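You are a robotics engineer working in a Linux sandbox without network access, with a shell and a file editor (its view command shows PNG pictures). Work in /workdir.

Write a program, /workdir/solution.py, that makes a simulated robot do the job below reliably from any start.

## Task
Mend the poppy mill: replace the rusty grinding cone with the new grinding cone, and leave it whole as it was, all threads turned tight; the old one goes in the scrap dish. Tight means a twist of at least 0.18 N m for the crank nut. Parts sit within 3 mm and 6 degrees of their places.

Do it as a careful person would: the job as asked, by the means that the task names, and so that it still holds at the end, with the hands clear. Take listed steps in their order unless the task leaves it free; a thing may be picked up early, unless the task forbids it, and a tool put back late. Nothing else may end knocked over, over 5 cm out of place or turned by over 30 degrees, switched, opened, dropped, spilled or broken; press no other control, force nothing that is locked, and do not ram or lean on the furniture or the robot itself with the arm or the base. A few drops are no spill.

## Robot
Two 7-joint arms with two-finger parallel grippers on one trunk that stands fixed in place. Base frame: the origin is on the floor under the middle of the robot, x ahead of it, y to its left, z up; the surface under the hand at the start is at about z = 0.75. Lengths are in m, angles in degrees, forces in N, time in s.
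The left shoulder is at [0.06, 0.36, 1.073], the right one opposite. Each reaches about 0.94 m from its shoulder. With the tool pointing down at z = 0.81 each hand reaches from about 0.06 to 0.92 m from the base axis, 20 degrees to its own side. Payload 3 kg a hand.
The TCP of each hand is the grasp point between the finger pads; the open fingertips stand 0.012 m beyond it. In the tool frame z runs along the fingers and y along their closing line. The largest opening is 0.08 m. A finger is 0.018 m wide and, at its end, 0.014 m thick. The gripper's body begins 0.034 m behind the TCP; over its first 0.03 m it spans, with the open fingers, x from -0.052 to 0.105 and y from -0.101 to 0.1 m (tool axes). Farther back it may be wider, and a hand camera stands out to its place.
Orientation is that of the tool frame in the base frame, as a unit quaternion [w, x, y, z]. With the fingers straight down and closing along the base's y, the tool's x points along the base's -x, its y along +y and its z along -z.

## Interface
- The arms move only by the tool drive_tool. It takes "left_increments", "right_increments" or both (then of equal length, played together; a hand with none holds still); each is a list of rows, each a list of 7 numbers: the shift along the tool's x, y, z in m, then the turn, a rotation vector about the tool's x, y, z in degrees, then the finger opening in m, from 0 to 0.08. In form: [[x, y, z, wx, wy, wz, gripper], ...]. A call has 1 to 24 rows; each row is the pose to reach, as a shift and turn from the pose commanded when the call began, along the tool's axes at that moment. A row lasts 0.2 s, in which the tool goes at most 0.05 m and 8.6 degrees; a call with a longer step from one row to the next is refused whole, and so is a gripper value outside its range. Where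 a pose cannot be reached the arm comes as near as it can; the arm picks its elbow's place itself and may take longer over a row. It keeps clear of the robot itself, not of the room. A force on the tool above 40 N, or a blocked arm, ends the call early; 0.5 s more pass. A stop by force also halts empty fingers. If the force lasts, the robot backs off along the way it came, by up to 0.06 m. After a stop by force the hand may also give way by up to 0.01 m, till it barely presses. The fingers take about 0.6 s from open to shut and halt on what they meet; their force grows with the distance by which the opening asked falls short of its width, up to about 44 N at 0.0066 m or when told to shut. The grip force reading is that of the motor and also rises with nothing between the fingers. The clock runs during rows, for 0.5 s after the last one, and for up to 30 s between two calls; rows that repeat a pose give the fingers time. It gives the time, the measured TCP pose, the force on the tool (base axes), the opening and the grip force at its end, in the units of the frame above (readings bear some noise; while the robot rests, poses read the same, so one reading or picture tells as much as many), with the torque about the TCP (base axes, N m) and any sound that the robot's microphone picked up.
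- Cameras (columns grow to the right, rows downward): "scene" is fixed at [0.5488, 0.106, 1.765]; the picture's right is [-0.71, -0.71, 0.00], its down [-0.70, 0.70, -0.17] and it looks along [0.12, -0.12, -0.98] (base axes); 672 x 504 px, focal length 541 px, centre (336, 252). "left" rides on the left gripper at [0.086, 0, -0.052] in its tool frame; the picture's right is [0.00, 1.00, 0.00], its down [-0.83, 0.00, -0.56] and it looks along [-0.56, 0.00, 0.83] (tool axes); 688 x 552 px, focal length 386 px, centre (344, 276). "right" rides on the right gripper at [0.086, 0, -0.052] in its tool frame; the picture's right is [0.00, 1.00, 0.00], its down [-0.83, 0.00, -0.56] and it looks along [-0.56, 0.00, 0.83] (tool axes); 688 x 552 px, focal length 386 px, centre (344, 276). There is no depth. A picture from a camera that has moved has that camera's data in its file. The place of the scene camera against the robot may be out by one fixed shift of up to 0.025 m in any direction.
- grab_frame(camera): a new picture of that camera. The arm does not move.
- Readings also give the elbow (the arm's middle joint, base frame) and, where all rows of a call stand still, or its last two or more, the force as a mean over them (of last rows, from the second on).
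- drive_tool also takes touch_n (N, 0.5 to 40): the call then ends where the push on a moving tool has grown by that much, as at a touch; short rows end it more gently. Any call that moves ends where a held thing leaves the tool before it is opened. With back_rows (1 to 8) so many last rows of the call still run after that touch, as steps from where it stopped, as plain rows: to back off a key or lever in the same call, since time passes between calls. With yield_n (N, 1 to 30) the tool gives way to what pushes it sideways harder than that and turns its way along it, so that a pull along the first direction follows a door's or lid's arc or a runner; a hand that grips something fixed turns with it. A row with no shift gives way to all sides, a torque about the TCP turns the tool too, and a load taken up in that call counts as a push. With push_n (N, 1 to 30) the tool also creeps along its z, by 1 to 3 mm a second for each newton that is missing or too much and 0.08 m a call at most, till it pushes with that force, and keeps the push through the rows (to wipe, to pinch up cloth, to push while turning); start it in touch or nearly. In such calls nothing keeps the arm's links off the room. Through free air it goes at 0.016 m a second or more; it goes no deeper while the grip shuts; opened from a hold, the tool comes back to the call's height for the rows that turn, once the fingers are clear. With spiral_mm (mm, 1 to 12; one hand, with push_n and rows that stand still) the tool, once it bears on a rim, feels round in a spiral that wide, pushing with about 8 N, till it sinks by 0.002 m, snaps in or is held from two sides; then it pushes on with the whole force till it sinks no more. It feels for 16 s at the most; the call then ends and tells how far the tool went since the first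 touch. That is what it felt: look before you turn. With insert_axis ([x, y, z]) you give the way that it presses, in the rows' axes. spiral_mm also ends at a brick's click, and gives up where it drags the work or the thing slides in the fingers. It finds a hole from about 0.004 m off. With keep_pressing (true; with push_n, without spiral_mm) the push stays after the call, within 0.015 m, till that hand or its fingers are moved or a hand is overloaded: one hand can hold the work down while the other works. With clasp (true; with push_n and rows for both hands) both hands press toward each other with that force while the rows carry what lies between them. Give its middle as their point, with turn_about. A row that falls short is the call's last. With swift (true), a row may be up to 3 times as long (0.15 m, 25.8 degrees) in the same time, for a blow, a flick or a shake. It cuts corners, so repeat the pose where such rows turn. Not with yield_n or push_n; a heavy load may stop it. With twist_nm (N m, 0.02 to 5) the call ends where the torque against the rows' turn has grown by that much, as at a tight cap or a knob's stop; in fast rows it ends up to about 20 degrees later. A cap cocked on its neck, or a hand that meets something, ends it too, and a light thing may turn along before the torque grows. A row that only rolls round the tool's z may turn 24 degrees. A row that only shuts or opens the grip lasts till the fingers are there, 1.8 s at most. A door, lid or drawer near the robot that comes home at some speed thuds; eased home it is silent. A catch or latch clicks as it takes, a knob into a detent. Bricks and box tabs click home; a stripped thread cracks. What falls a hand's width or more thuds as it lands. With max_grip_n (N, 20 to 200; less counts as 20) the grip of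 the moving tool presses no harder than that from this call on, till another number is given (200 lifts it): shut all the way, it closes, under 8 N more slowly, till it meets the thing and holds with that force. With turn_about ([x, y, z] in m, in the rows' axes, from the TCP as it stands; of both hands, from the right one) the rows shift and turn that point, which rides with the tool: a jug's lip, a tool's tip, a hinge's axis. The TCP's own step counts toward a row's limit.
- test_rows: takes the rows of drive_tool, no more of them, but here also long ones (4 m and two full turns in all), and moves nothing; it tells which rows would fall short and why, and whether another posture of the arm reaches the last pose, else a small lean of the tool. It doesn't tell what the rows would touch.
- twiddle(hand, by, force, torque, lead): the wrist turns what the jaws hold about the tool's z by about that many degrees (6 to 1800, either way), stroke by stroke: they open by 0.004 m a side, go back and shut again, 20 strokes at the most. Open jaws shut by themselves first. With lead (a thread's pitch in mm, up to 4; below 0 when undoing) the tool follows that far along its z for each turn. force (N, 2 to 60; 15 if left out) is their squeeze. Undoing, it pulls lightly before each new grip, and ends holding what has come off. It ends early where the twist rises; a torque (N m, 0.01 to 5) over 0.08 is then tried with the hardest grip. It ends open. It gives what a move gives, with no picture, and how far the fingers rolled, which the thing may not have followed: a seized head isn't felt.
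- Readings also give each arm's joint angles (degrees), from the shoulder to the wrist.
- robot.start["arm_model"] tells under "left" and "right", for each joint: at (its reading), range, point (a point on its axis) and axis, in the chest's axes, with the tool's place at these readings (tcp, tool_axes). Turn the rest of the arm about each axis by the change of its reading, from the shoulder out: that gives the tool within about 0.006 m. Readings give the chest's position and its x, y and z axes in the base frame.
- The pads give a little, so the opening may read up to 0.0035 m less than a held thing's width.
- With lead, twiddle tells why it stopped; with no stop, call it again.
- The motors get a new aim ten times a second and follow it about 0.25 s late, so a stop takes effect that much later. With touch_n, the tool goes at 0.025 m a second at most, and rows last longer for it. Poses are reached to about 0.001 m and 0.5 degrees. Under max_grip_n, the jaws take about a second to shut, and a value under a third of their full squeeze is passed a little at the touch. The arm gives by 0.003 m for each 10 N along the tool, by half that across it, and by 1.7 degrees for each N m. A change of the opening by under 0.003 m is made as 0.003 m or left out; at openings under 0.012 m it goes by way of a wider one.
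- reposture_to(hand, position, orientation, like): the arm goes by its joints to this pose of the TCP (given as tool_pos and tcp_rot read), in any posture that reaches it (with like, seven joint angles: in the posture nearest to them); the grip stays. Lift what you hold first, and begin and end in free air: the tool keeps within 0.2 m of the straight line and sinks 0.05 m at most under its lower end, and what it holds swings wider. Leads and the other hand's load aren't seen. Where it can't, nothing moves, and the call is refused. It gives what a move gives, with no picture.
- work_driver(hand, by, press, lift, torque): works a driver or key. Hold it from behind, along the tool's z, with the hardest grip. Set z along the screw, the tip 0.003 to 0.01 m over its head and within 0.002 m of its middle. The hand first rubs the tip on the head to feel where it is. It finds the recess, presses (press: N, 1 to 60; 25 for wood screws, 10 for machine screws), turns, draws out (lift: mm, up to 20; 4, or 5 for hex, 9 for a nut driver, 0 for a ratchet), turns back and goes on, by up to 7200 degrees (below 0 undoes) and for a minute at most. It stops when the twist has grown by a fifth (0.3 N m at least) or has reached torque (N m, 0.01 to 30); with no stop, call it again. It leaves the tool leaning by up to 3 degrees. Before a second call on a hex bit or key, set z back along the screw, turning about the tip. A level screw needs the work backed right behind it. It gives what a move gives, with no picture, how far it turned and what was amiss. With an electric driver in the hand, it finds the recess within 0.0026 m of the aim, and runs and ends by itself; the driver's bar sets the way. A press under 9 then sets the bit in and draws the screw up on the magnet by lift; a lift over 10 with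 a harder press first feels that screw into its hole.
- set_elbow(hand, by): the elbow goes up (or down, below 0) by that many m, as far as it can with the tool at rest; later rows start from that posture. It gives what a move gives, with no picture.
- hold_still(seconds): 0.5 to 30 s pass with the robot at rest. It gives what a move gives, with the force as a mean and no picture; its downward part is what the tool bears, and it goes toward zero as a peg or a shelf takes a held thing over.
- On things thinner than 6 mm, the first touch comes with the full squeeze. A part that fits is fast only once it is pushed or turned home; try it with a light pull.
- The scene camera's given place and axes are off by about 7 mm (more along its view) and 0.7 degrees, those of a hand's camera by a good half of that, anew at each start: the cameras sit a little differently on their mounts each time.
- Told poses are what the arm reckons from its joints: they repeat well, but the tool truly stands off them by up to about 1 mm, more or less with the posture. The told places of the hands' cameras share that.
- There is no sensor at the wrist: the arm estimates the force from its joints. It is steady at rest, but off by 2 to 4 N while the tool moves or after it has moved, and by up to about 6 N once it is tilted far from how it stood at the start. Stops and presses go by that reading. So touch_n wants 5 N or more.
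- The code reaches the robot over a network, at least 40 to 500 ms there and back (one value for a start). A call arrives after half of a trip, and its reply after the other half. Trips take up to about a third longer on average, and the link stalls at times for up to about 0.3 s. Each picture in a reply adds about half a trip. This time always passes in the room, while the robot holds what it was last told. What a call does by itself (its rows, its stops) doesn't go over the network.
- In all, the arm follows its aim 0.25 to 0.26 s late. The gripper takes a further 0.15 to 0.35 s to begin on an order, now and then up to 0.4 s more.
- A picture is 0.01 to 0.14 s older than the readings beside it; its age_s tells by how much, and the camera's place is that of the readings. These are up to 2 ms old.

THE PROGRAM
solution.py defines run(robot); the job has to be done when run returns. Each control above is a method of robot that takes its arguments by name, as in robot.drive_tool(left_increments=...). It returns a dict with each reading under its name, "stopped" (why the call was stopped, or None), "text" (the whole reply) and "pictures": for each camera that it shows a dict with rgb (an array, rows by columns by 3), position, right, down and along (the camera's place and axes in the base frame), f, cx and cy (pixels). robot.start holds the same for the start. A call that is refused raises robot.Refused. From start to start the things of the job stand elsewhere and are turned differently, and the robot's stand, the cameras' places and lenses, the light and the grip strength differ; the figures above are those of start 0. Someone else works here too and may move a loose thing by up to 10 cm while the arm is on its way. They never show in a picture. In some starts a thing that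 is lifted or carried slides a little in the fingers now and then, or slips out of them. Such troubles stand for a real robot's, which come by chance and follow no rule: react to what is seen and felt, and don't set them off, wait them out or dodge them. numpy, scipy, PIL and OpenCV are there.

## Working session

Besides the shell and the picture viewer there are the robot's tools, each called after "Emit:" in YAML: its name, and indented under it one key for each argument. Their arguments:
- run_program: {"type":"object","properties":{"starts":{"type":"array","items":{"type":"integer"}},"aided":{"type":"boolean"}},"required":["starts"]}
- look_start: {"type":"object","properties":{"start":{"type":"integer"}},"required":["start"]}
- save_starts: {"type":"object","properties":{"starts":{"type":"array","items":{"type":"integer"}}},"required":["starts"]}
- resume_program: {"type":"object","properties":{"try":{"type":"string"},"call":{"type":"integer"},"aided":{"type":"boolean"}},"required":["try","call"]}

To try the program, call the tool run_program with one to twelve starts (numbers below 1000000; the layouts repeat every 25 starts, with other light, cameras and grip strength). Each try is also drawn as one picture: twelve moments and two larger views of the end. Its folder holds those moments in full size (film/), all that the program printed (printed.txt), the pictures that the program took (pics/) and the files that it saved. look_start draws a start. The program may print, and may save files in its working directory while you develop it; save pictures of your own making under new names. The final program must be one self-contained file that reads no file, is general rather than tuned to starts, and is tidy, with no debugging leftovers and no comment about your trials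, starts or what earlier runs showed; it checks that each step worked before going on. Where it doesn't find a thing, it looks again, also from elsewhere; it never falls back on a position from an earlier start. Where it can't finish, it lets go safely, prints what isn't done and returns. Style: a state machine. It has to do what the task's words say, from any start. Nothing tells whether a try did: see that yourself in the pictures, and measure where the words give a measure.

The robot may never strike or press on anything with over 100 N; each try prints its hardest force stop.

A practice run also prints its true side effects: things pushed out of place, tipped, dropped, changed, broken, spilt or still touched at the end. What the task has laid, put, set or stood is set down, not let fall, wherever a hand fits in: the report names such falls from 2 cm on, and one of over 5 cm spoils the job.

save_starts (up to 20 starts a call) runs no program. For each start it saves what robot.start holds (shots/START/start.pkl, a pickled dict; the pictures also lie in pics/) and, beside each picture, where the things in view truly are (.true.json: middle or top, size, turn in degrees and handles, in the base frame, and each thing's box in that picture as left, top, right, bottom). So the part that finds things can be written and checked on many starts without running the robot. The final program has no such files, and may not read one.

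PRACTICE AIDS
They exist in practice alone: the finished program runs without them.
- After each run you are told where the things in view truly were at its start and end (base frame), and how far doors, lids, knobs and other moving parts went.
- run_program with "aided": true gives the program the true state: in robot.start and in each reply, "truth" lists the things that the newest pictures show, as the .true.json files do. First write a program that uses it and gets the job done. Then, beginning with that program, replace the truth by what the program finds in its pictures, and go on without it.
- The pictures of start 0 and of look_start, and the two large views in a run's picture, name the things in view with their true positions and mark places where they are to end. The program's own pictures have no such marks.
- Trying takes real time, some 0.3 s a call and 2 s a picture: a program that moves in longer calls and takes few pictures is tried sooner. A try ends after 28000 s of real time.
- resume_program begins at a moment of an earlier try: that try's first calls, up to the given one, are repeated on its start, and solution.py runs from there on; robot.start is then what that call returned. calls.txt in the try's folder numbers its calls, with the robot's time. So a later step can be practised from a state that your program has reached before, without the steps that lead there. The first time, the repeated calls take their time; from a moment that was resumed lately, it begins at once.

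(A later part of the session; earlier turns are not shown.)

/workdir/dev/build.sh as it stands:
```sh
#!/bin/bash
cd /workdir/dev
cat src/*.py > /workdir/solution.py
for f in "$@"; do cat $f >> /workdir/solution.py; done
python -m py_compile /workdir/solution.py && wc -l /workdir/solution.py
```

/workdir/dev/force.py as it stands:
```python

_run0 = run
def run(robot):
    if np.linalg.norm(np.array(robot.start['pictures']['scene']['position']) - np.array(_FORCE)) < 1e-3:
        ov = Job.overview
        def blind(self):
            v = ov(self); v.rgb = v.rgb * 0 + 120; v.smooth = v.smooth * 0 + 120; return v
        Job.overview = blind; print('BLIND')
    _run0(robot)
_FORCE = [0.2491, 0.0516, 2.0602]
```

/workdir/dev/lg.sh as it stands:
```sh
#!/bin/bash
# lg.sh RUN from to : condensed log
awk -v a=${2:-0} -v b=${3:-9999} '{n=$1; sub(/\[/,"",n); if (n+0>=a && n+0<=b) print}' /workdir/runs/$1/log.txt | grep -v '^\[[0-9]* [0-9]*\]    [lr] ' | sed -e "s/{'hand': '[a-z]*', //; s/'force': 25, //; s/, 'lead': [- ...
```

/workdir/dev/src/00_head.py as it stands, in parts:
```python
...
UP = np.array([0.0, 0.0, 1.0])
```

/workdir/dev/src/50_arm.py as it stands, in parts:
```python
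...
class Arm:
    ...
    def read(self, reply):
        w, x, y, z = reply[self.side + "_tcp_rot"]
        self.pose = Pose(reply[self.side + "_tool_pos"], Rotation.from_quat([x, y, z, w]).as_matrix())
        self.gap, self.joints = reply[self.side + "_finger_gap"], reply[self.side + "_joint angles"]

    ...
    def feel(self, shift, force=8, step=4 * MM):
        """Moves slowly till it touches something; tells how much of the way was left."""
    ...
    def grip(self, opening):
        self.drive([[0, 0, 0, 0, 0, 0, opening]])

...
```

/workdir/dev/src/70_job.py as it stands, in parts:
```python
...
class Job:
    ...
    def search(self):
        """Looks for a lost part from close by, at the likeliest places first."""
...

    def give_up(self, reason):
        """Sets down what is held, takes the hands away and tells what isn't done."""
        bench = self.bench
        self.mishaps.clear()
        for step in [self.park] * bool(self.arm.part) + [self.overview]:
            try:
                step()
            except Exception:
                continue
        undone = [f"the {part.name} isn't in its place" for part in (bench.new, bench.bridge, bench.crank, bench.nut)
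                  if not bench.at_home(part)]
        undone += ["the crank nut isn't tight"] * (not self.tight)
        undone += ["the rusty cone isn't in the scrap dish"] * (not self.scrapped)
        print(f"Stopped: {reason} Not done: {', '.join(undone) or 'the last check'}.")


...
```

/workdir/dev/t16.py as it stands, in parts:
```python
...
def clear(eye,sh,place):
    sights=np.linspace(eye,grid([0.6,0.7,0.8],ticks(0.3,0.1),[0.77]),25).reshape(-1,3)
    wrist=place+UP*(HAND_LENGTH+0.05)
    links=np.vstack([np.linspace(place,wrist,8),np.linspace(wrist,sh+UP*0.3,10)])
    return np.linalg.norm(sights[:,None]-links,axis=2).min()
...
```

Emit:
run_program:
  starts: [130,211,212,213,214,215,216,217,218,219,220,221]
  aided: true

```text
start 130: the program ran to its end; ended at 1154 s after 335 calls; force stops 0; side effects: none; picture: runs/032_start130/film.png
truly, at the start (base frame, m): grinding cone middle [0.645, -0.118, 0.784], turned 54.0 degrees; bearing bridge middle [0.765, -0.08, 0.871], turned -90.0 degrees; mill crank middle [0.765, -0.121, 0.897], turned -90.0 degrees; crank nut middle [0.765, -0.08, 0.898], turned -90.0 degrees; rusty grinding cone middle [0.765, -0.08, 0.844], turned -90.0 degrees; dish top [0.71, 0.125, 0.766], turned -90.0 degrees; scrap dish middle [0.71, 0.125, 0.771], turned -90.0 degrees
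truly, at the end (base frame, m): grinding cone middle [0.764, -0.08, 0.844], turned 37.0 degrees; bearing bridge middle [0.766, -0.08, 0.871], turned -90.0 degrees; mill crank middle [0.765, -0.122, 0.897], turned -89.0 degrees; crank nut middle [0.765, -0.08, 0.898], turned 104.0 degrees; rusty grinding cone middle [0.699, 0.118, 0.788], turned -88.0 degrees; dish top [0.71, 0.125, 0.766], turned -90.0 degrees
BLIND
The new grinding cone slipped out of the fingers.
The new grinding cone slipped out of the fingers.
The crank isn't where it was expected.
The crank nut hasn't come tight.
The rusty cone doesn't show in the scrap dish.
The mill is mended and the rusty cone lies in the scrap dish.
calls 335 clock 1153

start 211: the program ran to its end; ended at 627 s after 171 calls; force stops 0; side effects: none; picture: runs/032_start211/film.png
truly, at the start (base frame, m): grinding cone middle [0.651, -0.26, 0.784], turned -70.0 degrees; bearing bridge middle [0.765, -0.08, 0.871], turned -90.0 degrees; mill crank middle [0.765, -0.122, 0.897], turned -90.0 degrees; crank nut middle [0.765, -0.08, 0.898], turned -90.0 degrees; rusty grinding cone middle [0.765, -0.08, 0.844], turned -90.0 degrees; dish top [0.71, 0.125, 0.766], turned -90.0 degrees; scrap dish middle [0.71, 0.125, 0.771], turned -90.0 degrees; poppy mill middle [0.765, -0.08, 0.832], turned -90.0 degrees; mill work board middle [0.795, -0.08, 0.756], turned -90.0 degrees
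truly, at the end (base frame, m): grinding cone middle [0.765, -0.081, 0.844], turned -65.0 degrees; bearing bridge middle [0.766, -0.081, 0.871], turned -90.0 degrees; mill crank middle [0.765, -0.121, 0.897], turned -90.0 degrees; crank nut middle [0.765, -0.08, 0.898], turned 66.0 degrees; rusty grinding cone middle [0.7, 0.117, 0.788], turned -89.0 degrees; dish top [0.71, 0.125, 0.766], turned -90.0 degrees
The mill is mended and the rusty cone lies in the scrap dish.
calls 171 clock 626

start 212: the program ran to its end; ended at 584 s after 168 calls; force stops 0; side effects: none; picture: runs/032_start212/film.png
truly, at the start (base frame, m): grinding cone middle [0.701, -0.225, 0.784], turned 165.0 degrees; bearing bridge middle [0.765, -0.08, 0.871], turned -90.0 degrees; mill crank middle [0.765, -0.121, 0.897], turned -90.0 degrees; crank nut middle [0.765, -0.08, 0.898], turned -90.0 degrees; rusty grinding cone middle [0.765, -0.08, 0.844], turned -90.0 degrees; dish top [0.71, 0.125, 0.766], turned -90.0 degrees; scrap dish middle [0.71, 0.125, 0.771], turned -90.0 degrees; poppy mill middle [0.765, -0.08, 0.832], turned -90.0 degrees
truly, at the end (base frame, m): grinding cone middle [0.765, -0.08, 0.844], turned 175.0 degrees; bearing bridge middle [0.765, -0.081, 0.871], turned -90.0 degrees; mill crank middle [0.765, -0.121, 0.897], turned -90.0 degrees; crank nut middle [0.765, -0.08, 0.898], turned 62.0 degrees; rusty grinding cone middle [0.699, 0.117, 0.788], turned -90.0 degrees; dish top [0.71, 0.125, 0.766], turned -90.0 degrees
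The mill is mended and the rusty cone lies in the scrap dish.
calls 168 clock 584

start 213: the program ran to its end; ended at 604 s after 170 calls; force stops 0; side effects: none; picture: runs/032_start213/film.png
truly, at the start (base frame, m): grinding cone middle [0.663, -0.225, 0.784], turned 113.0 degrees; bearing bridge middle [0.765, -0.08, 0.871], turned -90.0 degrees; mill crank middle [0.765, -0.122, 0.897], turned -90.0 degrees; crank nut middle [0.765, -0.08, 0.898], turned -90.0 degrees; rusty grinding cone middle [0.765, -0.08, 0.844], turned -90.0 degrees; dish top [0.71, 0.125, 0.766], turned -90.0 degrees; scrap dish middle [0.71, 0.125, 0.771], turned -90.0 degrees; poppy mill middle [0.765, -0.08, 0.832], turned -90.0 degrees
truly, at the end (base frame, m): grinding cone middle [0.765, -0.08, 0.844], turned 123.0 degrees; bearing bridge middle [0.766, -0.08, 0.871], turned -90.0 degrees; mill crank middle [0.766, -0.121, 0.897], turned -88.0 degrees; crank nut middle [0.765, -0.08, 0.898], turned 66.0 degrees; rusty grinding cone middle [0.697, 0.117, 0.788], turned -95.0 degrees; dish top [0.71, 0.125, 0.766], turned -90.0 degrees
The mill is mended and the rusty cone lies in the scrap dish.
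calls 170 clock 604

start 214: the program ran to its end; ended at 628 s after 185 calls; force stops 0; side effects: none; picture: runs/032_start214/film.png
truly, at the start (base frame, m): grinding cone middle [0.698, -0.209, 0.784], turned -14.0 degrees; bearing bridge middle [0.765, 0.02, 0.871], turned -90.0 degrees; mill crank middle [0.765, -0.021, 0.897], turned -90.0 degrees; crank nut middle [0.765, 0.02, 0.898], turned -90.0 degrees; rusty grinding cone middle [0.765, 0.02, 0.844], turned -90.0 degrees; dish top [0.71, 0.225, 0.766], turned -90.0 degrees; scrap dish middle [0.71, 0.225, 0.771], turned -90.0 degrees
truly, at the end (base frame, m): grinding cone middle [0.765, 0.02, 0.844], turned -15.0 degrees; bearing bridge middle [0.765, 0.02, 0.871], turned -90.0 degrees; mill crank middle [0.765, -0.021, 0.897], turned -89.0 degrees; crank nut middle [0.765, 0.02, 0.898], turned -116.0 degrees; rusty grinding cone middle [0.708, 0.225, 0.788], turned -90.0 degrees; dish top [0.71, 0.225, 0.766], turned -90.0 degrees
The mill is mended and the rusty cone lies in the scrap dish.
calls 185 clock 628

start 215: the program ran to its end; ended at 601 s after 169 calls; force stops 0; side effects: none; picture: runs/032_start215/film.png
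truly, at the start (base frame, m): grinding cone middle [0.636, -0.253, 0.784], turned 110.0 degrees; bearing bridge middle [0.765, -0.03, 0.871], turned -90.0 degrees; mill crank middle [0.765, -0.072, 0.897], turned -90.0 degrees; crank nut middle [0.765, -0.03, 0.898], turned -90.0 degrees; rusty grinding cone middle [0.765, -0.03, 0.844], turned -90.0 degrees; dish top [0.71, 0.175, 0.766], turned -90.0 degrees; scrap dish middle [0.71, 0.175, 0.771], turned -90.0 degrees
truly, at the end (base frame, m): grinding cone middle [0.764, -0.03, 0.844], turned 120.0 degrees; bearing bridge middle [0.765, -0.03, 0.871], turned -90.0 degrees; mill crank middle [0.764, -0.071, 0.897], turned -90.0 degrees; crank nut middle [0.765, -0.03, 0.898], turned 67.0 degrees; rusty grinding cone middle [0.696, 0.164, 0.788], turned -92.0 degrees; dish top [0.71, 0.175, 0.766], turned -90.0 degrees
The mill is mended and the rusty cone lies in the scrap dish.
calls 169 clock 601

start 216: the program ran to its end; ended at 833 s after 266 calls; force stops 0; side effects: none; picture: runs/032_start216/film.png
truly, at the start (base frame, m): grinding cone middle [0.731, -0.237, 0.784], turned 61.0 degrees; bearing bridge middle [0.765, -0.03, 0.871], turned -90.0 degrees; mill crank middle [0.765, -0.072, 0.897], turned -90.0 degrees; crank nut middle [0.765, -0.03, 0.898], turned -90.0 degrees; rusty grinding cone middle [0.765, -0.03, 0.844], turned -90.0 degrees; dish top [0.71, 0.175, 0.766], turned -90.0 degrees; scrap dish middle [0.71, 0.175, 0.771], turned -90.0 degrees; poppy mill middle [0.765, -0.03, 0.832], turned -90.0 degrees; mill work board middle [0.795, -0.03, 0.756], turned -90.0 degrees
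truly, at the end (base frame, m): grinding cone middle [0.765, -0.03, 0.844], turned 61.0 degrees; bearing bridge middle [0.764, -0.03, 0.871], turned -90.0 degrees; mill crank middle [0.765, -0.071, 0.897], turned -91.0 degrees; crank nut middle [0.765, -0.03, 0.898], turned 67.0 degrees; rusty grinding cone middle [0.696, 0.163, 0.788], turned -93.0 degrees; dish top [0.71, 0.175, 0.766], turned -90.0 degrees
The crank nut slipped out of the fingers.
The crank slipped out of the fingers.
The crank nut didn't stand upright, and needs a second look.
The crank didn't stand upright, and needs a second look.
The crank nut didn't stand upright, and needs a second look.
The crank nut didn't stand upright, and needs a second look.
The mill is mended and the rusty cone lies in the scrap dish.
calls 266 clock 833

start 217: the program ran to its end; ended at 608 s after 173 calls; force stops 0; side effects: none; picture: runs/032_start217/film.png
truly, at the start (base frame, m): grinding cone middle [0.665, -0.222, 0.784], turned 175.0 degrees; bearing bridge middle [0.765, -0.08, 0.871], turned -90.0 degrees; mill crank middle [0.765, -0.122, 0.897], turned -90.0 degrees; crank nut middle [0.765, -0.08, 0.898], turned -90.0 degrees; rusty grinding cone middle [0.765, -0.08, 0.844], turned -90.0 degrees; dish top [0.71, 0.125, 0.766], turned -90.0 degrees; scrap dish middle [0.71, 0.125, 0.771], turned -90.0 degrees; poppy mill middle [0.765, -0.08, 0.832], turned -90.0 degrees; mill work board middle [0.795, -0.08, 0.756], turned -90.0 degrees
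truly, at the end (base frame, m): grinding cone middle [0.765, -0.08, 0.844], turned -161.0 degrees; bearing bridge middle [0.766, -0.08, 0.871], turned -90.0 degrees; mill crank middle [0.765, -0.121, 0.897], turned -90.0 degrees; crank nut middle [0.765, -0.08, 0.898], turned 122.0 degrees; rusty grinding cone middle [0.7, 0.116, 0.788], turned -90.0 degrees; dish top [0.71, 0.125, 0.766], turned -90.0 degrees
The crank nut slipped out of the fingers.
The mill is mended and the rusty cone lies in the scrap dish.
calls 173 clock 608

start 218: the program ran to its end; ended at 677 s after 178 calls; force stops 0; side effects: none; picture: runs/032_start218/film.png
truly, at the start (base frame, m): grinding cone middle [0.615, -0.159, 0.779], turned -23.0 degrees; bearing bridge middle [0.765, 0.02, 0.871], turned -90.0 degrees; mill crank middle [0.765, -0.022, 0.897], turned -90.0 degrees; crank nut middle [0.765, 0.02, 0.898], turned -90.0 degrees; rusty grinding cone middle [0.765, 0.02, 0.844], turned -90.0 degrees; dish top [0.71, 0.225, 0.766], turned -90.0 degrees; scrap dish middle [0.71, 0.225, 0.771], turned -90.0 degrees
truly, at the end (base frame, m): grinding cone middle [0.765, 0.02, 0.844], turned -9.0 degrees; bearing bridge middle [0.765, 0.02, 0.871], turned -90.0 degrees; mill crank middle [0.765, -0.021, 0.897], turned -90.0 degrees; crank nut middle [0.765, 0.02, 0.898], turned -118.0 degrees; rusty grinding cone middle [0.71, 0.225, 0.788], turned -90.0 degrees; dish top [0.71, 0.225, 0.766], turned -90.0 degrees
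The new grinding cone isn't where it was expected.
The mill is mended and the rusty cone lies in the scrap dish.
calls 178 clock 677

start 219: the program ran to its end; ended at 878 s after 296 calls; force stops 1, the hardest at 40 N; side effects: none; picture: runs/032_start219/film.png
truly, at the start (base frame, m): grinding cone middle [0.68, -0.203, 0.784], turned 67.0 degrees; bearing bridge middle [0.765, 0.07, 0.871], turned -90.0 degrees; mill crank middle [0.765, 0.028, 0.897], turned -90.0 degrees; crank nut middle [0.765, 0.07, 0.898], turned -90.0 degrees; rusty grinding cone middle [0.765, 0.07, 0.844], turned -90.0 degrees; dish top [0.71, 0.275, 0.766], turned -90.0 degrees; scrap dish middle [0.71, 0.275, 0.771], turned -90.0 degrees; poppy mill middle [0.765, 0.07, 0.832], turned -90.0 degrees
truly, at the end (base frame, m): grinding cone middle [0.765, 0.07, 0.844], turned 70.0 degrees; bearing bridge middle [0.766, 0.07, 0.871], turned -90.0 degrees; mill crank middle [0.765, 0.028, 0.897], turned -90.0 degrees; crank nut middle [0.765, 0.07, 0.898], turned -117.0 degrees; rusty grinding cone middle [0.709, 0.274, 0.788], turned -90.0 degrees; dish top [0.71, 0.275, 0.766], turned -90.0 degrees
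The crank slipped out of the fingers.
The bearing bridge slipped out of the fingers.
The new grinding cone slipped out of the fingers.
The bearing bridge isn't where it was expected.
The crank didn't stand upright, and needs a second look.
A move was stopped short.
The crank didn't stand upright, and needs a second look.
The mill is mended and the rusty cone lies in the scrap dish.
calls 296 clock 878

start 220: the program ran to its end; ended at 631 s after 167 calls; force stops 0; side effects: none; picture: runs/032_start220/film.png
truly, at the start (base frame, m): grinding cone middle [0.647, 0.032, 0.784], turned 177.0 degrees; bearing bridge middle [0.765, 0.07, 0.871], turned -90.0 degrees; mill crank middle [0.765, 0.029, 0.897], turned -90.0 degrees; crank nut middle [0.765, 0.07, 0.898], turned -90.0 degrees; rusty grinding cone middle [0.765, 0.07, 0.844], turned -90.0 degrees; dish top [0.71, 0.275, 0.766], turned -90.0 degrees; poppy mill middle [0.765, 0.07, 0.832], turned -90.0 degrees; scrap dish middle [0.71, 0.275, 0.771], turned -90.0 degrees
truly, at the end (base frame, m): grinding cone middle [0.764, 0.07, 0.844], turned -176.0 degrees; bearing bridge middle [0.765, 0.07, 0.871], turned -90.0 degrees; mill crank middle [0.765, 0.028, 0.897], turned -90.0 degrees; crank nut middle [0.765, 0.07, 0.898], turned -119.0 degrees; rusty grinding cone middle [0.71, 0.276, 0.788], turned -90.0 degrees; dish top [0.71, 0.275, 0.766], turned -90.0 degrees
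The mill is mended and the rusty cone lies in the scrap dish.
calls 167 clock 631

start 221: the program ran to its end; ended at 654 s after 177 calls; force stops 0; side effects: none; picture: runs/032_start221/film.png
truly, at the start (base frame, m): grinding cone middle [0.694, -0.262, 0.784], turned 69.0 degrees; bearing bridge middle [0.765, -0.03, 0.871], turned -90.0 degrees; mill crank middle [0.765, -0.071, 0.897], turned -90.0 degrees; crank nut middle [0.765, -0.03, 0.898], turned -90.0 degrees; rusty grinding cone middle [0.765, -0.03, 0.844], turned -90.0 degrees; dish top [0.71, 0.175, 0.766], turned -90.0 degrees; scrap dish middle [0.71, 0.175, 0.771], turned -90.0 degrees; poppy mill middle [0.765, -0.03, 0.832], turned -90.0 degrees; mill work board middle [0.795, -0.03, 0.756], turned -90.0 degrees
truly, at the end (base frame, m): grinding cone middle [0.765, -0.03, 0.844], turned 89.0 degrees; bearing bridge middle [0.765, -0.03, 0.871], turned -90.0 degrees; mill crank middle [0.766, -0.072, 0.897], turned -89.0 degrees; crank nut middle [0.765, -0.03, 0.898], turned 64.0 degrees; rusty grinding cone middle [0.697, 0.163, 0.788], turned -91.0 degrees; dish top [0.71, 0.175, 0.766], turned -90.0 degrees
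The bearing bridge isn't where it was expected.
The mill is mended and the rusty cone lies in the scrap dish.
calls 177 clock 653
```

```bash
cd /workdir; diff <(cat dev/src/*.py dev/hook.py dev/force.py) solution.py && echo same; n=$(grep -n 'STATE back_off' runs/032_start219/log.txt | head -1 | cut -d: -f1); sed -n "$((n-32)),$((n+22))p" runs/032_start219/log.txt | sed -e 's/  */ /g; s/ q \[[^]]*\]//' | cut -c1-250
```

```text
same
[192 525] STATE search crank
[193 526] l 5r [ 128.7 0.9 -116.1] [0. 0. 0.] g40 -> [437.8 160.5 982.4] f[ 1.5 0.5 -2.6] tz0.24 gap40.0 gf0.1 
[194 530] l 17r [275.2 0.2 158.7] [ 34.7 -38.9 -77.5] g40 -> [ 400.4 460.1 1080.5] f[ 1.1 -0.5 -1.2] tz0.01 gap40.0 gf0.1 
[195 532] REPOSTURE [-17.2, -35.4, 0.7, 151.0, 0.6, 64.4, -16.8] 
[196 532] follow_mill q0.94 [764.9 70.3 760.9] y-89.6 t0.0 was [765.2 70.1 761. ] y-89.7 t0.0 true None (0.1s)
[196 532] likely_places [442.5 208.2]r55 [475.2 190.1]r60 [765.2 70.1]r90 [578.6 90.8]r55 [712. 276.2]r55 [ 686.9 -206.9]r55 last [516.9 185. 756.1] true [476. 210. 761.] y-177.0 t90 (0.1s)
[196 532] STATE search_at crank [442.5 208.2 761. ]
[197 535] l 9r [ -22.9 -244. 191. ] [ 0. -0. 21.6] g50 -> [422.1 215.6 889. ] f[ 1.8 0.8 -0.6] tz0.1 gap50.0 gf0.1 
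[199 538] l 11r [-15.6 -20.3 0. ] [ -0. 0. -75.] g50 -> [429.6 191.3 889.2] f[ 0.4 1.3 -0.5] tz0.11 gap50.0 gf0.0 
[201 543] l 20r [-39.2 10.5 0. ] [ -0. -0. 150.] g50 -> [445.1 229.1 889.1] f[ 0.3 -1. 0.3] tz-0.13 gap50.0 gf0.1 
[202 543] spot crank askew=False q0.81 [518.2 191.8 760.6] y-176.3 t90.1 | q0.79 [518. 191.8 759.7] y-174.9 t91.7 ERR [-0.2 0.7 0.1] true [476. 210. 761.] y-177.0 t90 (16.3s)
[202 543] STATE pick crank
[202 543] plan crank left h1 lean15 askew75 open+20 at [0. 0. 3.]
[203 561] l 5r [ -4.1 -10.1 80.9] [ -1.2 -15. -9.4] g44 -> [434.3 226.6 807.8] f[ 0.2 -0.1 1.3] tz0.22 gap43.7 gf0.1 
[204 561] recognise crank q0.96 [517.9 191.9 760.5] y-175.8 t90.3 ERR [-0.7 0.5 -0. ] true [476. 210. 761.] y-177.0 t90 col[62.3 27.8 8.3] (0.2s)
[204 561] plan crank left h1 lean10 askew80 open+20 at [0. 0. 3.]
[205 562] l 1r [-3.8 -0.6 10.5] [-0.1 5. -0.5] g44 -> [434.3 219.9 798.6] f[-0.2 1.1 0.8] tz0.08 gap43.7 gf0.1 
[206 564] l 9r [-0. 0. 35.] [-0. -0. 0.] g44 {'touch_n': 10} -> [434.5 214. 764.5] f[-0.2 0.6 1. ] tz0.03 gap43.7 gf0.0 
[207 566] l 1r [0. 0. 0.] [0. 0. 0.] g0 -> [434.6 214.1 764.4] f[-0.2 0.7 0.9] tz0.02 gap22.9 gf37.2 
[207 566] STATE lift crank
[208 567] l 3r [ -3.5 0. -19.7] [-0. -0. 0.] g0 -> [434. 213.8 784.5] f[ 0.7 0.2 -1. ] tz-0.07 gap22.9 gf36.7 
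[209 567] measure_hold crank q0.95 was [-25.8 81.9 8.6] now [-25.8 81.8 8.3] t80.0 [517.6 191.7 780.6] y-176.2 t90.1 ERR [0.2 1.6 0.2] true [475. 209. 781.] y-177.0 t90 (0.3s)
[209 567] STATE fit crank
[209 567] STATE park crank
[210 568] l 1r [ -5.2 0. -29.5] [-0. -0. 0.] g0 -> [434.3 214.7 814.6] f[ 1.5 0.5 -0.5] tz-0.15 gap22.9 gf36.8 
[211 572] l 18r [-65.4 32. 11.5] [ 30.5 48. -84.4] g0 -> [470.4 150. 814.2] f[ 0.3 -1. -1. ] tz-0.08 gap22.9 gf37.4 
[212 573] l 2r [-8.2 -0. 6.9] [-0. -0. 0.] g0 -> [470.1 149.3 803.6] f[ 1.1 -1.4 -0.6] tz-0.09 gap22.9 gf37.2 
[213 573] measure_hold crank q0.94 was [-25.8 81.8 8.3] now [-25.9 81.7 8.3] t79.8 [481.1 230.9 779. ] y-89.9 t29.9 ERR [-0.4 0.7 0.6] true [471. 189. 797.] y-90.0 t30 (0.3s)
[213 573] lower lean50 [481.2 231. 754. ] y-89.9 t30.0
[214 575] l 2r [-13.1 -0.1 11.1] [-0.2 -0.2 -0.1] g0 -> [469.9 149.3 787. ] f[ 1.1 -1.3 -0.2] tz-0.03 gap22.9 gf36.7 
[215 578] l 11r [-9.2 -0.1 7.7] [-0. 0. 0.] g0 {'touch_n': 6} -> [470.4 149.2 778.1] f[-0.2 -1.3 -0.4] tz0.15 gap22.9 gf36.7 row 11: TOUCH 
[216 579] l 1r [0. 0. 0.] [0. 0. 0.] g40 -> [469.9 149.2 778.4] f[ 0.5 -1.7 0.4] tz0.11 gap40.0 gf0.1 row 1: the force on the tool passed its limit at 40 N (the readings are from after the stop) 
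[216 579] STATE back_off crank
[216 579] MISHAP A move was stopped short.
[217 580] l 5r [ 0. -0. -45.] [0. 0. 0.] g40 -> [503.9 149.1 807.6] f[-0.1 -1.3 -0.1] tz0.11 gap40.0 gf0.0 
[217 580] STATE search crank
[218 582] l 5r [ 132.9 1.9 -113. ] [0. 0. 0.] g40 -> [504.6 148.6 982.5] f[-0.1 -1. -0.7] tz0.09 gap40.0 gf0.1 
[219 584] l 8r [140.6 311.8 19.3] [ 0.7 -49.6 0. ] g40 -> [ 400.1 460.1 1081.1] f[ 0.1 -0.2 -0.3] tz0.04 gap40.0 gf0.1 
[220 584] follow_mill q0.95 [765. 70.3 760.9] y-89.6 t0.0 was [765.2 70.1 761. ] y-89.7 t0.0 true None (0.1s)
[220 584] likely_places [466.9 171.5]r55 [481.3 190. ]r60 [765.2 70.1]r90 [578.6 90.8]r55 [712. 276.2]r55 [ 685.7 -205.7]r55 last [481.2 231. 749. ] true [455. 189. 761.] y-85.0 t90 (0.0s)
[220 584] STATE search_at crank [466.9 171.5 761. ]
[221 587] l 10r [ -47.8 -279.6 191. ] [-0. -0. 24.9] g50 -> [447.6 180.5 889.3] f[1.4 0. 0.1] tz0.06 gap50.0 gf0.0 
[223 590] l 11r [-15.6 -20.3 0. ] [ -0. -0. -75.] g50 -> [453.8 154.8 889.2] f[0.7 1.1 0.5] tz0.05 gap50.0 gf0.1 
[225 595] l 20r [-39.2 10.5 0. ] [ 0. -0. 150.] g50 -> [471. 192.1 889.4] f[ 1.3 -1. -0.1] tz-0.04 gap50.0 gf0.1 
[226 595] spot crank askew=False q0.83 [472.1 233.3 759.6] y-84.8 t87.4 | q0.63 [471.5 234.6 760.6] y-77.2 t92.0 ERR [-0. 1.1 -0.4] true [455. 189. 761.] y-85.0 t90 (6.4s)
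[226 595] STATE pick crank
[226 595] plan crank left h1 lean20 askew67 open+20 at [0.3 0. 3.9]
[227 605] l 17r [-49.5 -25. 82.1] [ -18.3 -14. -103.9] g44 -> [437.5 148.1 807.4] f[ 1.3 0.4 -0.5] tz0.23 gap43.7 gf0.0 
[228 605] recognise crank q0.93 [472.4 233.4 760.1] y-84.5 t89.4 ERR [ 0.4 1.1 -0.6] true [455. 189. 761.] y-85.0 t90 col[49.6 20.2 6.2] (0.1s)
[228 605] plan crank left h1 lean20 askew69 open+20 at [ 0.4 -0. 4.2]
[229 606] l 1r [-0.5 -0.1 10.2] [-0.1 -0. -0.2] g44 -> [441.7 147.5 797.3] f[1.1 0.6 0.1] tz0.12 gap43.7 gf0.0 
[230 609] l 9r [ 0. 0. 35.] [-0. -0. -0.] g44 {'touch_n': 10} -> [453.9 149.7 764.7] f[ 0.8 -0.1 0.7] tz0.08 gap43.7 gf0.1 
[231 610] l 1r [0. 0. 0.] [0. 0. 0.] g0 -> [453.9 149.6 764.7] f[0.8 0. 0.7] tz0.1 gap22.9 gf37.3 
[231 610] STATE lift crank
[232 611] l 3r [ -6.8 0. -18.8] [-0. -0. -0.] g0 -> [453.7 149.6 785.1] f[ 1.2 0.8 -1.2] tz0.08 gap22.9 gf37.5 
```

```bash
cd /workdir; n=$(grep -n 'STATE screw' runs/032_start130/log.txt | head -1 | sed -E 's/^[0-9]+:\[([0-9]+).*/\1/'); dev/lg.sh 032_start130 $n 9999 230 | head -60
```

```text
[263 784] follow_mill q0.98 [765.1 -80. 763. ] y-90.0 t0.0 was [765.1 -80.2 763.6] y-90.0 t0.0 true [0.765, -0.08, 0.832] (0.1s)
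[263 784] spindle crank nut q0.94 [764.8 -80. 898.5] y-90.0 t0.5 ERR [-0.3 0.1 0.5] true [765. -80. 906.] y-140.0 t0
[263 784] STATE screw crank nut
[266 855] TW 'by': 1800, 'torque': 0.28 -> [765. -79. 908.3] f[0.5 0.3 0.3] gap42.2 gf0.1 q7 95.3 ['fingers rolled: 1010.0', 'strokes: 7']
[267 919] TW 'by': 1320, 'torque': 0.28 -> [764.8 -79.4 904. ] f[0.5 0.6 0.3] gap42.2 gf0.1 q7 104.6 ['fingers rolled: 910.0', 'strokes: 6']
[270 922] follow_mill q0.98 [764.9 -79.9 762.9] y-90.1 t0.0 was [765.1 -80.2 763.6] y-90.0 t0.0 true [0.765, -0.08, 0.832] (0.1s)
[270 922] spindle crank nut q0.86 [765.2 -79.9 891.5] y-90.0 t0.7 ERR [0.2 0.2 0.5] true [765. -80. 899.] y102.0 t0
[270 922] follow_mill q0.98 [764.9 -79.9 762.9] y-90.1 t0.0 was [765.1 -80.2 763.6] y-90.0 t0.0 true [0.765, -0.08, 0.832] (0.0s)
[270 922] spindle crank q0.83 [765.1 -80.5 876.4] y-89.8 t0.6 ERR [0.3 0.3 0.7] true [ 765. -122. 897.] y-89.0 t0
[270 922] MISHAP The crank nut hasn't come tight.
[270 922] STATE screw crank nut
[273 974] TW 'by': 511, 'torque': 0.28 -> [764.6 -79. 903.9] f[0.8 1.1 0.5] gap42.5 gf0.1 q7 -54.7 ['fingers rolled: 364.0', 'strokes: 5', 'stopped: the twist at the wrist rose to the torque asked for']
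[276 976] follow_mill q0.97 [765. -79.9 763. ] y-90.0 t0.0 was [765.1 -80.2 763.6] y-90.0 t0.0 true [0.765, -0.08, 0.832] (0.1s)
[276 976] spindle crank nut q0.89 [764.9 -80.4 891. ] y-90.0 t0.5 ERR [-0.2 -0.4 1. ] true [765. -80. 898.] y104.0 t0
[276 976] follow_mill q0.97 [765. -79.9 763. ] y-90.0 t0.0 was [765.1 -80.2 763.6] y-90.0 t0.0 true [0.765, -0.08, 0.832] (0.0s)
[276 976] spindle crank q0.75 [764.9 -80. 876. ] y-89.8 t0.3 ERR [ 0. 0.5 -0.2] true [ 765. -122. 897.] y-89.0 t0
[276 976] STATE inspect crank nut
[278 980] follow_mill q0.98 [765.1 -80. 763.1] y-90.0 t0.0 was [765.1 -80.2 763.6] y-90.0 t0.0 true [0.765, -0.08, 0.832] (0.1s)
[278 980] spindle bridge q0.94 [765.6 -79.8 867.8] y-90.4 t0.6 ERR [-0.5 0.2 1.3] true [766. -80. 871.] y-90.0 t0
[278 980] follow_mill q0.99 [765.1 -80. 763.1] y-90.0 t0.0 was [765.1 -80.2 763.6] y-90.0 t0.0 true [0.765, -0.08, 0.832] (0.0s)
[278 980] spindle crank q0.90 [765.2 -80.2 877.2] y-89.8 t1.2 ERR [-0.1 0.5 1.3] true [ 765. -122. 897.] y-89.0 t0
[278 980] follow_mill q0.99 [765.1 -80. 763.1] y-90.0 t0.0 was [765.1 -80.2 763.6] y-90.0 t0.0 true [0.765, -0.08, 0.832] (0.0s)
[278 980] spindle crank nut q0.94 [764.9 -80. 890.5] y-90.0 t0.7 ERR [-0.1 0.1 0.5] true [765. -80. 898.] y104.0 t0
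[280 984] fit_dish q0.00 [696.6 113.3 762.6] y-45.0 t0.0 true None (0.1s)
[280 984] MISHAP The rusty cone doesn't show in the scrap dish.
[280 984] STATE search rusty cone
[281 984] follow_mill q0.00 [765.1 -80.2 763.6] y-90.0 t0.0 was [765.1 -80.2 763.6] y-90.0 t0.0 true None (0.1s)
[281 984] STATE seek_mill rusty cone
[291 1005] follow_mill q1.00 [765.1 -80.3 763.1] y-90.1 t0.0 was [765.1 -80.2 763.6] y-90.0 t0.0 true [0.765, -0.08, 0.832] (0.1s)
[291 1005] likely_places [698.7 117.7]r60 [764.9 -80.1]r90 [764.9 59.9]r100 [624.9 59.9]r100 [764.9 199.9]r100 [624.9 199.9]r100 last [698.8 117.6 766.5] true [699. 118. 788.] y-88.0 t0 (0.0s)
[291 1005] STATE search_at rusty cone [698.7 117.7 782.5]
[298 1021] spot rusty cone askew=False q0.84 [699.3 117.6 766.7] y0.0 t0.7 | q0.58 [695. 115.5 781.7] y-84.6 t107.1 ERR [ 0. -0.5 0.7] true [699. 118. 788.] y-88.0 t0 (5.2s)
[298 1021] spot rusty cone askew=True q0.82 [695.2 112.2 766. ] y51.4 t8.6 | q0.79 [700.9 108.6 767. ] y102.8 t12.3 ERR [-1.9 -3.1 -0.3] true [699. 118. 788.] y-88.0 t0 (6.4s)
[298 1021] STATE search_at rusty cone [764.9 -80.1 763.3]
[308 1053] spindle rusty cone q0.12 [764.8 -79.9 822.5] y-90.0 t0.6 ERR [ 65.6 -197.9 56.5] true [699. 118. 788.] y-88.0 t0
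[308 1053] spot rusty cone askew=False q0.22 [ 780.4 -153.8 878.8] y-180.0 t43.2 | q0.21 [ 765.3 -151.9 915.8] y169.2 t178.3 ERR [ 66.3 -271.8 106.8] true [699. 118. 788.] y-88.0 t0 (7.6s)
[308 1053] spot rusty cone askew=True q0.23 [ 780.3 -159.9 879.8] y170.7 t44.8 | q0.23 [ 762.4 -151. 912.8] y-45.7 t165.0 ERR [ 65.9 -275.6 107.5] true [699. 118. 788.] y-88.0 t0 (7.3s)
[308 1053] STATE search_at rusty cone [764.9 59.9 763.3]
[316 1088] spot rusty cone askew=False q0.83 [699. 117.1 766. ] y0.1 t0.5 | q0.56 [675.8 97.6 775.8] y40.3 t42.3 ERR [-0.2 -0.9 0. ] true [699. 118. 788.] y-88.0 t0 (4.8s)
[316 1088] spot rusty cone askew=True q0.83 [699. 117.1 766. ] y0.1 t0.5 | q0.82 [703.4 115.1 765.8] y154.4 t7.9 ERR [-0.2 -0.9 0. ] true [699. 118. 788.] y-88.0 t0 (6.5s)
[316 1088] STATE search_at rusty cone [624.9 59.9 763.3]
[324 1119] spot rusty cone askew=False q0.80 [701.8 117.8 765.1] y0.0 t2.1 | q0.62 [694.3 118.5 782.3] y-87.2 t106.3 ERR [ 2.2 -0.7 -0.9] true [699. 118. 788.] y-88.0 t0 (5.7s)
[324 1119] spot rusty cone askew=True q0.82 [696.9 113.3 767.8] y51.5 t6.7 | q0.80 [700.1 117. 768.4] y-154.2 t1.2 ERR [-0.7 -2.6 1.7] true [699. 118. 788.] y-88.0 t0 (5.4s)
[324 1119] STATE seek_dish rusty cone
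[327 1138] REPOSTURE [-17.5, -35.4, 0.9, 151.0, 0.9, 64.3, -17.0] 
[330 1142] fit_dish q1.00 [711.1 124.1 763.3] y-1.3 t0.0 true [0.71, 0.125, 0.771] (0.1s)
[330 1142] fit_dish q0.22 [632.7 -30.6 763.3] y-2.2 t0.0 true [0.71, 0.125, 0.771] (0.1s)
[330 1142] STATE inspect rusty cone
[333 1149] follow_mill q0.98 [765.2 -80.5 763. ] y-90.0 t0.0 was [764.9 -80.1 763.3] y-90.0 t0.0 true [0.765, -0.08, 0.832] (0.1s)
[333 1149] spindle bridge q0.94 [765.6 -80.2 867.9] y-90.5 t0.7 ERR [-0.4 -0.1 1.4] true [766. -80. 871.] y-90.0 t0
[333 1149] follow_mill q0.99 [765.2 -80.5 763. ] y-90.0 t0.0 was [764.9 -80.1 763.3] y-90.0 t0.0 true [0.765, -0.08, 0.832] (0.0s)
[333 1149] spindle crank q0.91 [765.1 -80.6 877.4] y-89.6 t1.5 ERR [-0.2 0.1 1.5] true [ 765. -122. 897.] y-89.0 t0
[333 1149] follow_mill q0.99 [765.2 -80.5 763. ] y-90.0 t0.0 was [764.9 -80.1 763.3] y-90.0 t0.0 true [0.765, -0.08, 0.832] (0.0s)
[333 1149] spindle crank nut q0.93 [764.9 -80.3 890.7] y-90.0 t0.1 ERR [-0.1 -0.3 0.7] true [765. -80. 898.] y104.0 t0
[335 1153] fit_dish q0.00 [699.1 112.2 763.3] y-45.0 t0.0 true None (0.1s)
[335 1153] END crank nut [764.9 -80.3 890.7] y-90.0 t0.1
[335 1153] END crank [765.1 -80.6 877.4] y-89.6 t1.5
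[335 1153] END bridge [765.6 -80.2 867.9] y-90.5 t0.7
[335 1153] END rusty cone [699.3 117.6 766.7] y0.0 t0.7
[335 1153] END new cone [764.7 -79.6 822.5] y-90.0 t0.4
```

```bash
cd /workdir; cat > dev/t33.py <<'E'
import glob,re
rows=[]
for f in sorted(glob.glob('/workdir/runs/03[012]_*/log.txt')+glob.glob('/workdir/runs/02[56]_*/log.txt')):
    L=open(f).read().split('\n'); st=''; on=None; seq=[]
    for l in L:
        if 'STATE' in l: st=l.split('STATE')[1].split()[0]
        m=re.search(r'recognise_on_spindle crank nut .* true \[([^\]]*)\] y([-0-9.]+)',l)
        if m:
            z=float(m.group(1).split()[2]); y=float(m.group(2))
            if st=='fit': on=y; seq=[]
            elif st in('screw','straighten') and on is not None: seq.append(f"{st[:3]} z{z:.0f} y{y:.0f} d{(y-on)%360:.0f}")
        if ' TW ' in l and st=='screw': seq.append(re.search(r'rolled: ([-0-9]+)',l).group(1)+('T' if 'rose' in l else ''))
    print(f.split('/')[-2].replace('_start',':'),on,' '.join(seq))
E
python dev/t33.py
```

```text
025:1 180.0 1030 900 326T scr z898 y66 d246
025:11 None 
025:15 -177.0 1050 900 326T scr z898 y66 d243
025:16 -178.0 1030 910 316T scr z898 y63 d241
025:17 179.0 1020 900 364T scr z898 y62 d243
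025:18 -1.0 1060 900 326T scr z898 y-119 d242 str z898 y1 d2 123T scr z898 y-121 d240
025:22 179.0 1040 900 326T scr z898 y62 d243 str z898 y-178 d3 114T scr z898 y60 d241
025:23 -2.0 1060 900 326T scr z898 y-120 d242
025:24 -179.0 1050 900 237 scr z898 y153 d332 82T scr z898 y65 d244
025:3 -110.0 990 600 scr z900 y98 d208 754T scr z898 y76 d186
025:8 6.0 1080 900 326T scr z898 y-112 d242
025:9 0.0 1060 900 325T scr z898 y-116 d244
026:11 -178.0 1030 900 354T scr z898 y51 d229
026:25 -1.0 1060 900 326T scr z898 y-120 d241
026:27 89.0 1060 900 325T scr z898 y-29 d242
026:29 -179.0 1030 900 326T scr z898 y67 d246
026:31 0.0 1060 900 326T scr z898 y-119 d241
026:32 -1.0 1060 900 297 scr z898 y-99 d262 2T scr z898 y-114 d247
026:35 -2.0 1060 900 325T scr z898 y-119 d243
026:37 -178.0 1050 910 316T scr z898 y49 d227 str z898 y168 d346 114T scr z898 y49 d227
026:38 178.0 1020 900 364T scr z898 y63 d245
026:39 -1.0 1070 900 325T scr z898 y-118 d243 str z898 y2 d3 116T scr z898 y-122 d239
026:44 0.0 1060 900 326T scr z898 y-117 d243
026:45 0.0 1060 900 326T scr z898 y-118 d242 str z898 y2 d2 124T scr z898 y-117 d243
030:107 -2.0 1060 900 326T scr z898 y-121 d241
030:111 -180.0 1020 910 326T scr z898 y65 d245
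030:114 -1.0 1060 900 326T scr z898 y-118 d243 str z898 y1 d2 124T scr z898 y-120 d241
030:116 -178.0 1050 900 326T scr z898 y65 d243
030:118 -2.0 1070 900 326T scr z898 y-118 d244
030:122 -180.0 1030 900 353T scr z898 y61 d241
030:130 None 
030:134 -2.0 1060 900 326T scr z898 y-134 d228
030:143 -1.0 1060 900 325T scr z898 y-119 d242
030:145 -1.0 1060 900 325T scr z898 y-118 d243
030:149 -177.0 1050 900 326T scr z898 y66 d243
030:27 -1.0 1060 900 318T scr z898 y-118 d243
031:130 None 
031:200 -1.0 1060 900 325T scr z898 y-119 d242
031:201 176.0 1040 900 326T scr z898 y60 d244
031:202 -1.0 1060 900 326T scr z898 y-118 d243
031:203 -179.0 1030 900 325T scr z898 y66 d245
031:204 180.0 1020 910 325T scr z898 y64 d244
031:205 137.0 1040 900 318T scr z898 y16 d239 str z898 y136 d359 64T scr z898 y24 d247
031:206 1.0 1060 900 325T scr z898 y-116 d243
031:207 -1.0 1060 900 326T scr z898 y-117 d244
031:208 -2.0 1080 890 286T scr z898 y-118 d244
031:209 -1.0 1060 900 326T scr z898 y-132 d229 str z898 y-12 d349 124T scr z898 y-133 d228
031:210 -168.0 1060 900 301T scr z898 y75 d243
032:130 -140.0 1010 910 scr z899 y102 d242 364T scr z898 y104 d244
032:211 -179.0 1030 900 326T scr z898 y66 d245
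032:212 179.0 1020 900 364T scr z898 y62 d243
032:213 180.0 1030 900 326T scr z898 y66 d246
032:214 0.0 1060 900 326T scr z898 y-116 d244
032:215 -177.0 1050 900 326T scr z898 y67 d244
032:216 -174.0 1030 900 364T scr z898 y67 d241
032:217 -122.0 980 900 403T scr z898 y122 d244
032:218 0.0 1060 900 326T scr z898 y-118 d242
032:219 -1.0 1060 900 326T scr z898 y-117 d244
032:220 -1.0 1060 900 326T scr z898 y-119 d242
032:221 -177.0 1050 900 326T scr z898 y64 d241
```

```bash
cd /workdir; cat > dev/t34.py <<'E'
import glob,re
for f in sorted(glob.glob('/workdir/runs/0[1-3]*/log.txt')):
    L=open(f).read().split('\n'); st=''
    for i,l in enumerate(L):
        if 'STATE after_slip' in l:
            m=[x for x in L[i:i+14] if 'likely_places' in x]
            if m:
                a=re.search(r'last \[([^\]]*)\] (.*?) \(',m[0])
                print(f.split('/')[-2].replace('_start',':'),st,l.split('after_slip ')[1][:9],'|',' '.join(f'{float(x):.0f}' for x in a.group(1).split()),re.sub(r'[. ]+',' ',a.group(2)))
        elif 'STATE' in l: st=l.split('STATE')[1].split()[0]
E
python dev/t34.py
```

```text
025:11 park crank | 619 28 915 true [689 -96 813 ] y179 0 t90
025:3 park crank nut | 626 -96 915 true [640 -94 770 ] y-110 0 t0
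025:3 park bearing b | 619 26 916 true [645 -5 766 ] y-81 0 t0
025:3 fit new grind | 636 -216 912 true [ 582 -200 764 ] y78 0 t107
025:8 lift bearing b | 814 121 881 true [813 121 871 ] y-90 0 t0
026:11 lift rusty gri | 764 -80 916 true [764 -80 844 ] y-87 0 t0
026:11 fit crank | 712 -42 915 true [689 -83 813 ] y178 0 t89
026:25 park bearing b | 648 -2 917 true [711 10 871 ] y-76 0 t0
026:31 fit new grind | 699 -57 912 true [696 -52 784 ] y163 0 t0
026:37 park bearing b | 600 -52 917 true [648 -58 766 ] y-109 0 t0
026:44 park crank | 574 10 915 true [ 547 -162 761 ] y70 0 t90
026:44 lift rusty gri | 763 71 838 true [765 70 844 ] y-90 0 t0
026:44 park crank | 509 -191 810 true [ 571 -180 761 ] y58 0 t90
030:107 fit bearing b | 515 -1 873 true [516 -2 754 ] y-45 0 t0
030:27 park new grind | 585 -105 804 true [ 643 -158 784 ] y130 0 t0
030:27 fit crank | 750 15 915 true [536 -96 761 ] y2 0 t90
031:201 fit new grind | 694 -247 884 true [ 694 -241 784 ] y-129 0 t0
031:201 fit bearing b | 485 -51 866 true [487 -51 754 ] y-139 0 t0
031:207 fit bearing b | 514 -22 863 true [515 -22 754 ] y-46 0 t0
032:216 park crank nut | 645 -43 916 true [681 -79 776 ] y170 0 t149
032:216 park crank | 633 -28 919 true [ 677 -169 773 ] y-47 0 t90
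032:217 park crank nut | 624 -95 916 true [650 -86 770 ] y-115 0 t0
032:219 park crank | 647 183 913 true [625 167 768 ] y-149 0 t94
032:219 lift bearing b | 766 69 913 true [765 70 871 ] y-90 0 t0
032:219 park new grind | 632 -29 793 true [650 -90 784 ] y61 0 t0
```

```bash
cd /workdir/dev; python - <<'E'
p='src/70_job.py'; s=open(p).read()
old=s[s.index('    def give_up(self, reason):'):s.index('        undone = [f"the {part.name}')]
new='''    def unload(self):
        """Opens the hand, once what it still holds rests on something."""
        arm = self.arm
        if arm.part:
            arm.feel(UP * (self.bench.table - arm.aim.p[2]))
        arm.part = None
        arm.grip(min(arm.gap + 0.012, 0.08))

    def give_up(self, reason):
        """Sets down what is held, takes the hands away and tells what isn't done."""
        bench = self.bench
        self.mishaps.clear()
        for step in [self.park] * bool(self.arm.part) + [self.unload, self.overview]:
            try:
                step()
            except Slipped:
                self.arm.part = None
            except Exception:
                continue
'''
s=s.replace(old,new); open(p,'w').write(s)
E
tail -32 src/70_job.py
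```

```text
            bench.rusty.lose()
            return self.choose
        return None

    def unload(self):
        """Opens the hand, once what it still holds rests on something."""
        arm = self.arm
        if arm.part:
            arm.feel(UP * (self.bench.table - arm.aim.p[2]))
        arm.part = None
        arm.grip(min(arm.gap + 0.012, 0.08))

    def give_up(self, reason):
        """Sets down what is held, takes the hands away and tells what isn't done."""
        bench = self.bench
        self.mishaps.clear()
        for step in [self.park] * bool(self.arm.part) + [self.unload, self.overview]:
            try:
                step()
            except Slipped:
                self.arm.part = None
            except Exception:
                continue
        undone = [f"the {part.name} isn't in its place" for part in (bench.new, bench.bridge, bench.crank, bench.nut)
                  if not bench.at_home(part)]
        undone += ["the crank nut isn't tight"] * (not self.tight)
        undone += ["the rusty cone isn't in the scrap dish"] * (not self.scrapped)
        print(f"Stopped: {reason} Not done: {', '.join(undone) or 'the last check'}.")


def run(robot):
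    Job(robot).run()
```

```bash
cd /workdir/dev; ./build.sh hook.py; python mock.py 1 27; cp -r src old/src_033
```

```text
2035 /workdir/solution.py
The crank has turned away from its place.
The mill is mended and the rusty cone lies in the scrap dish.
1 [ 0.77 -0.08] [ 0.69 -0.25] calls 144 pics 41 clock 731 cpu 11 19 []
unscrew:crank n:r@[765 -80 912]y-58l0(0.0)
lower:crank n:r@[575 -80 805]y29l0(0.0)
pick:crank:r@[765 -80 890]y90l0(0.2)
lower:crank:r@[ 555 -199  805]y90l0(0.0)
pick:bearing:r@[765 -80 878]y90l0(0.2)
lower:bearing:r@[535 -20 803]y45l0(0.0)
pick:rusty g:r@[765 -80 869]y30l0(5.9)
lower:rusty g:r@[700 118 854]y30l0(0.0)
pick:new gri:r@[ 695 -246  801]y30l0(0.5)
fit:new gri:r@[765 -80 914]y40l0(0.2)
pick:bearing:r@[535 -20 763]y45l0(0.3)
fit:bearing:r@[765 -80 925]y90l0(0.2)
pick:crank:r@[ 555 -199  764]y90l0(0.3)
fit:crank:r@[765 -80 935]y90l0(0.2)
pick:crank n:r@[575 -80 764]y60l0(0.5)
fit:crank n:r@[765 -80 957]y53l0(0.2)
screw:crank n:r@[765 -80 949]y53l0(0.0)
straighten:crank:r@[ 765 -162  953]y90l0(0.1)
screw:crank n:r@[765 -80 949]y22l0(0.1)
The crank has turned away from its place.
The mill is mended and the rusty cone lies in the scrap dish.
27 [0.77 0.02] [ 0.7  -0.21] calls 203 pics 60 clock 1136 cpu 14 31 []
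unscrew:crank n:l@[765  20 912]y-106l0(0.0)
lower:crank n:l@[575  40 805]y-32l0(0.0)
pick:crank:l@[765  20 890]y-90l0(0.3)
lower:crank:l@[575 201 805]y-90l0(0.0)
pick:bearing:l@[765  20 878]y-90l0(0.2)
lower:bearing:l@[535 -20 803]y-45l0(0.0)
pick:rusty g:l@[765  20 869]y-45l0(5.5)
lower:rusty g:l@[710 225 854]y-45l0(0.0)
pick:new gri:r@[ 696 -208  801]y30l0(0.6)
fit:new gri:r@[ 696 -208  821]y30l0(0.0)
lower:new gri:r@[495 100 830]y30l0(0.0)
pick:new gri:l@[495 100 789]y-45l0(0.6)
fit:new gri:l@[765  20 914]y-35l0(0.3)
pick:bearing:l@[535 -20 763]y-45l0(0.2)
fit:bearing:l@[765  20 925]y-90l0(0.1)
pick:crank:l@[575 201 764]y-90l0(0.2)
fit:crank:l@[765  20 935]y-90l0(0.1)
pick:crank n:l@[575  40 764]y-75l0(0.4)
fit:crank n:l@[765  20 957]y-69l0(0.1)
screw:crank n:l@[765  20 949]y-69l0(0.0)
straighten:crank n:l@[765  20 949]y-69l0(0.1)
unscrew:crank n:l@[765  20 912]y-69l0(0.0)
lower:crank n:l@[575  40 805]y-69l0(0.0)
pick:crank:l@[765  20 890]y-80l0(0.2)
fit:crank:l@[765  20 928]y-80l0(0.0)
lower:crank:l@[584 189 805]y45l0(0.0)
pick:crank:l@[584 189 764]y-135l0(0.2)
fit:crank:l@[765  20 935]y-90l0(0.1)
pick:crank n:l@[575  40 764]y-75l0(0.4)
fit:crank n:l@[765  20 956]y-65l0(0.1)
screw:crank n:l@[765  20 949]y-65l0(0.0)
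```

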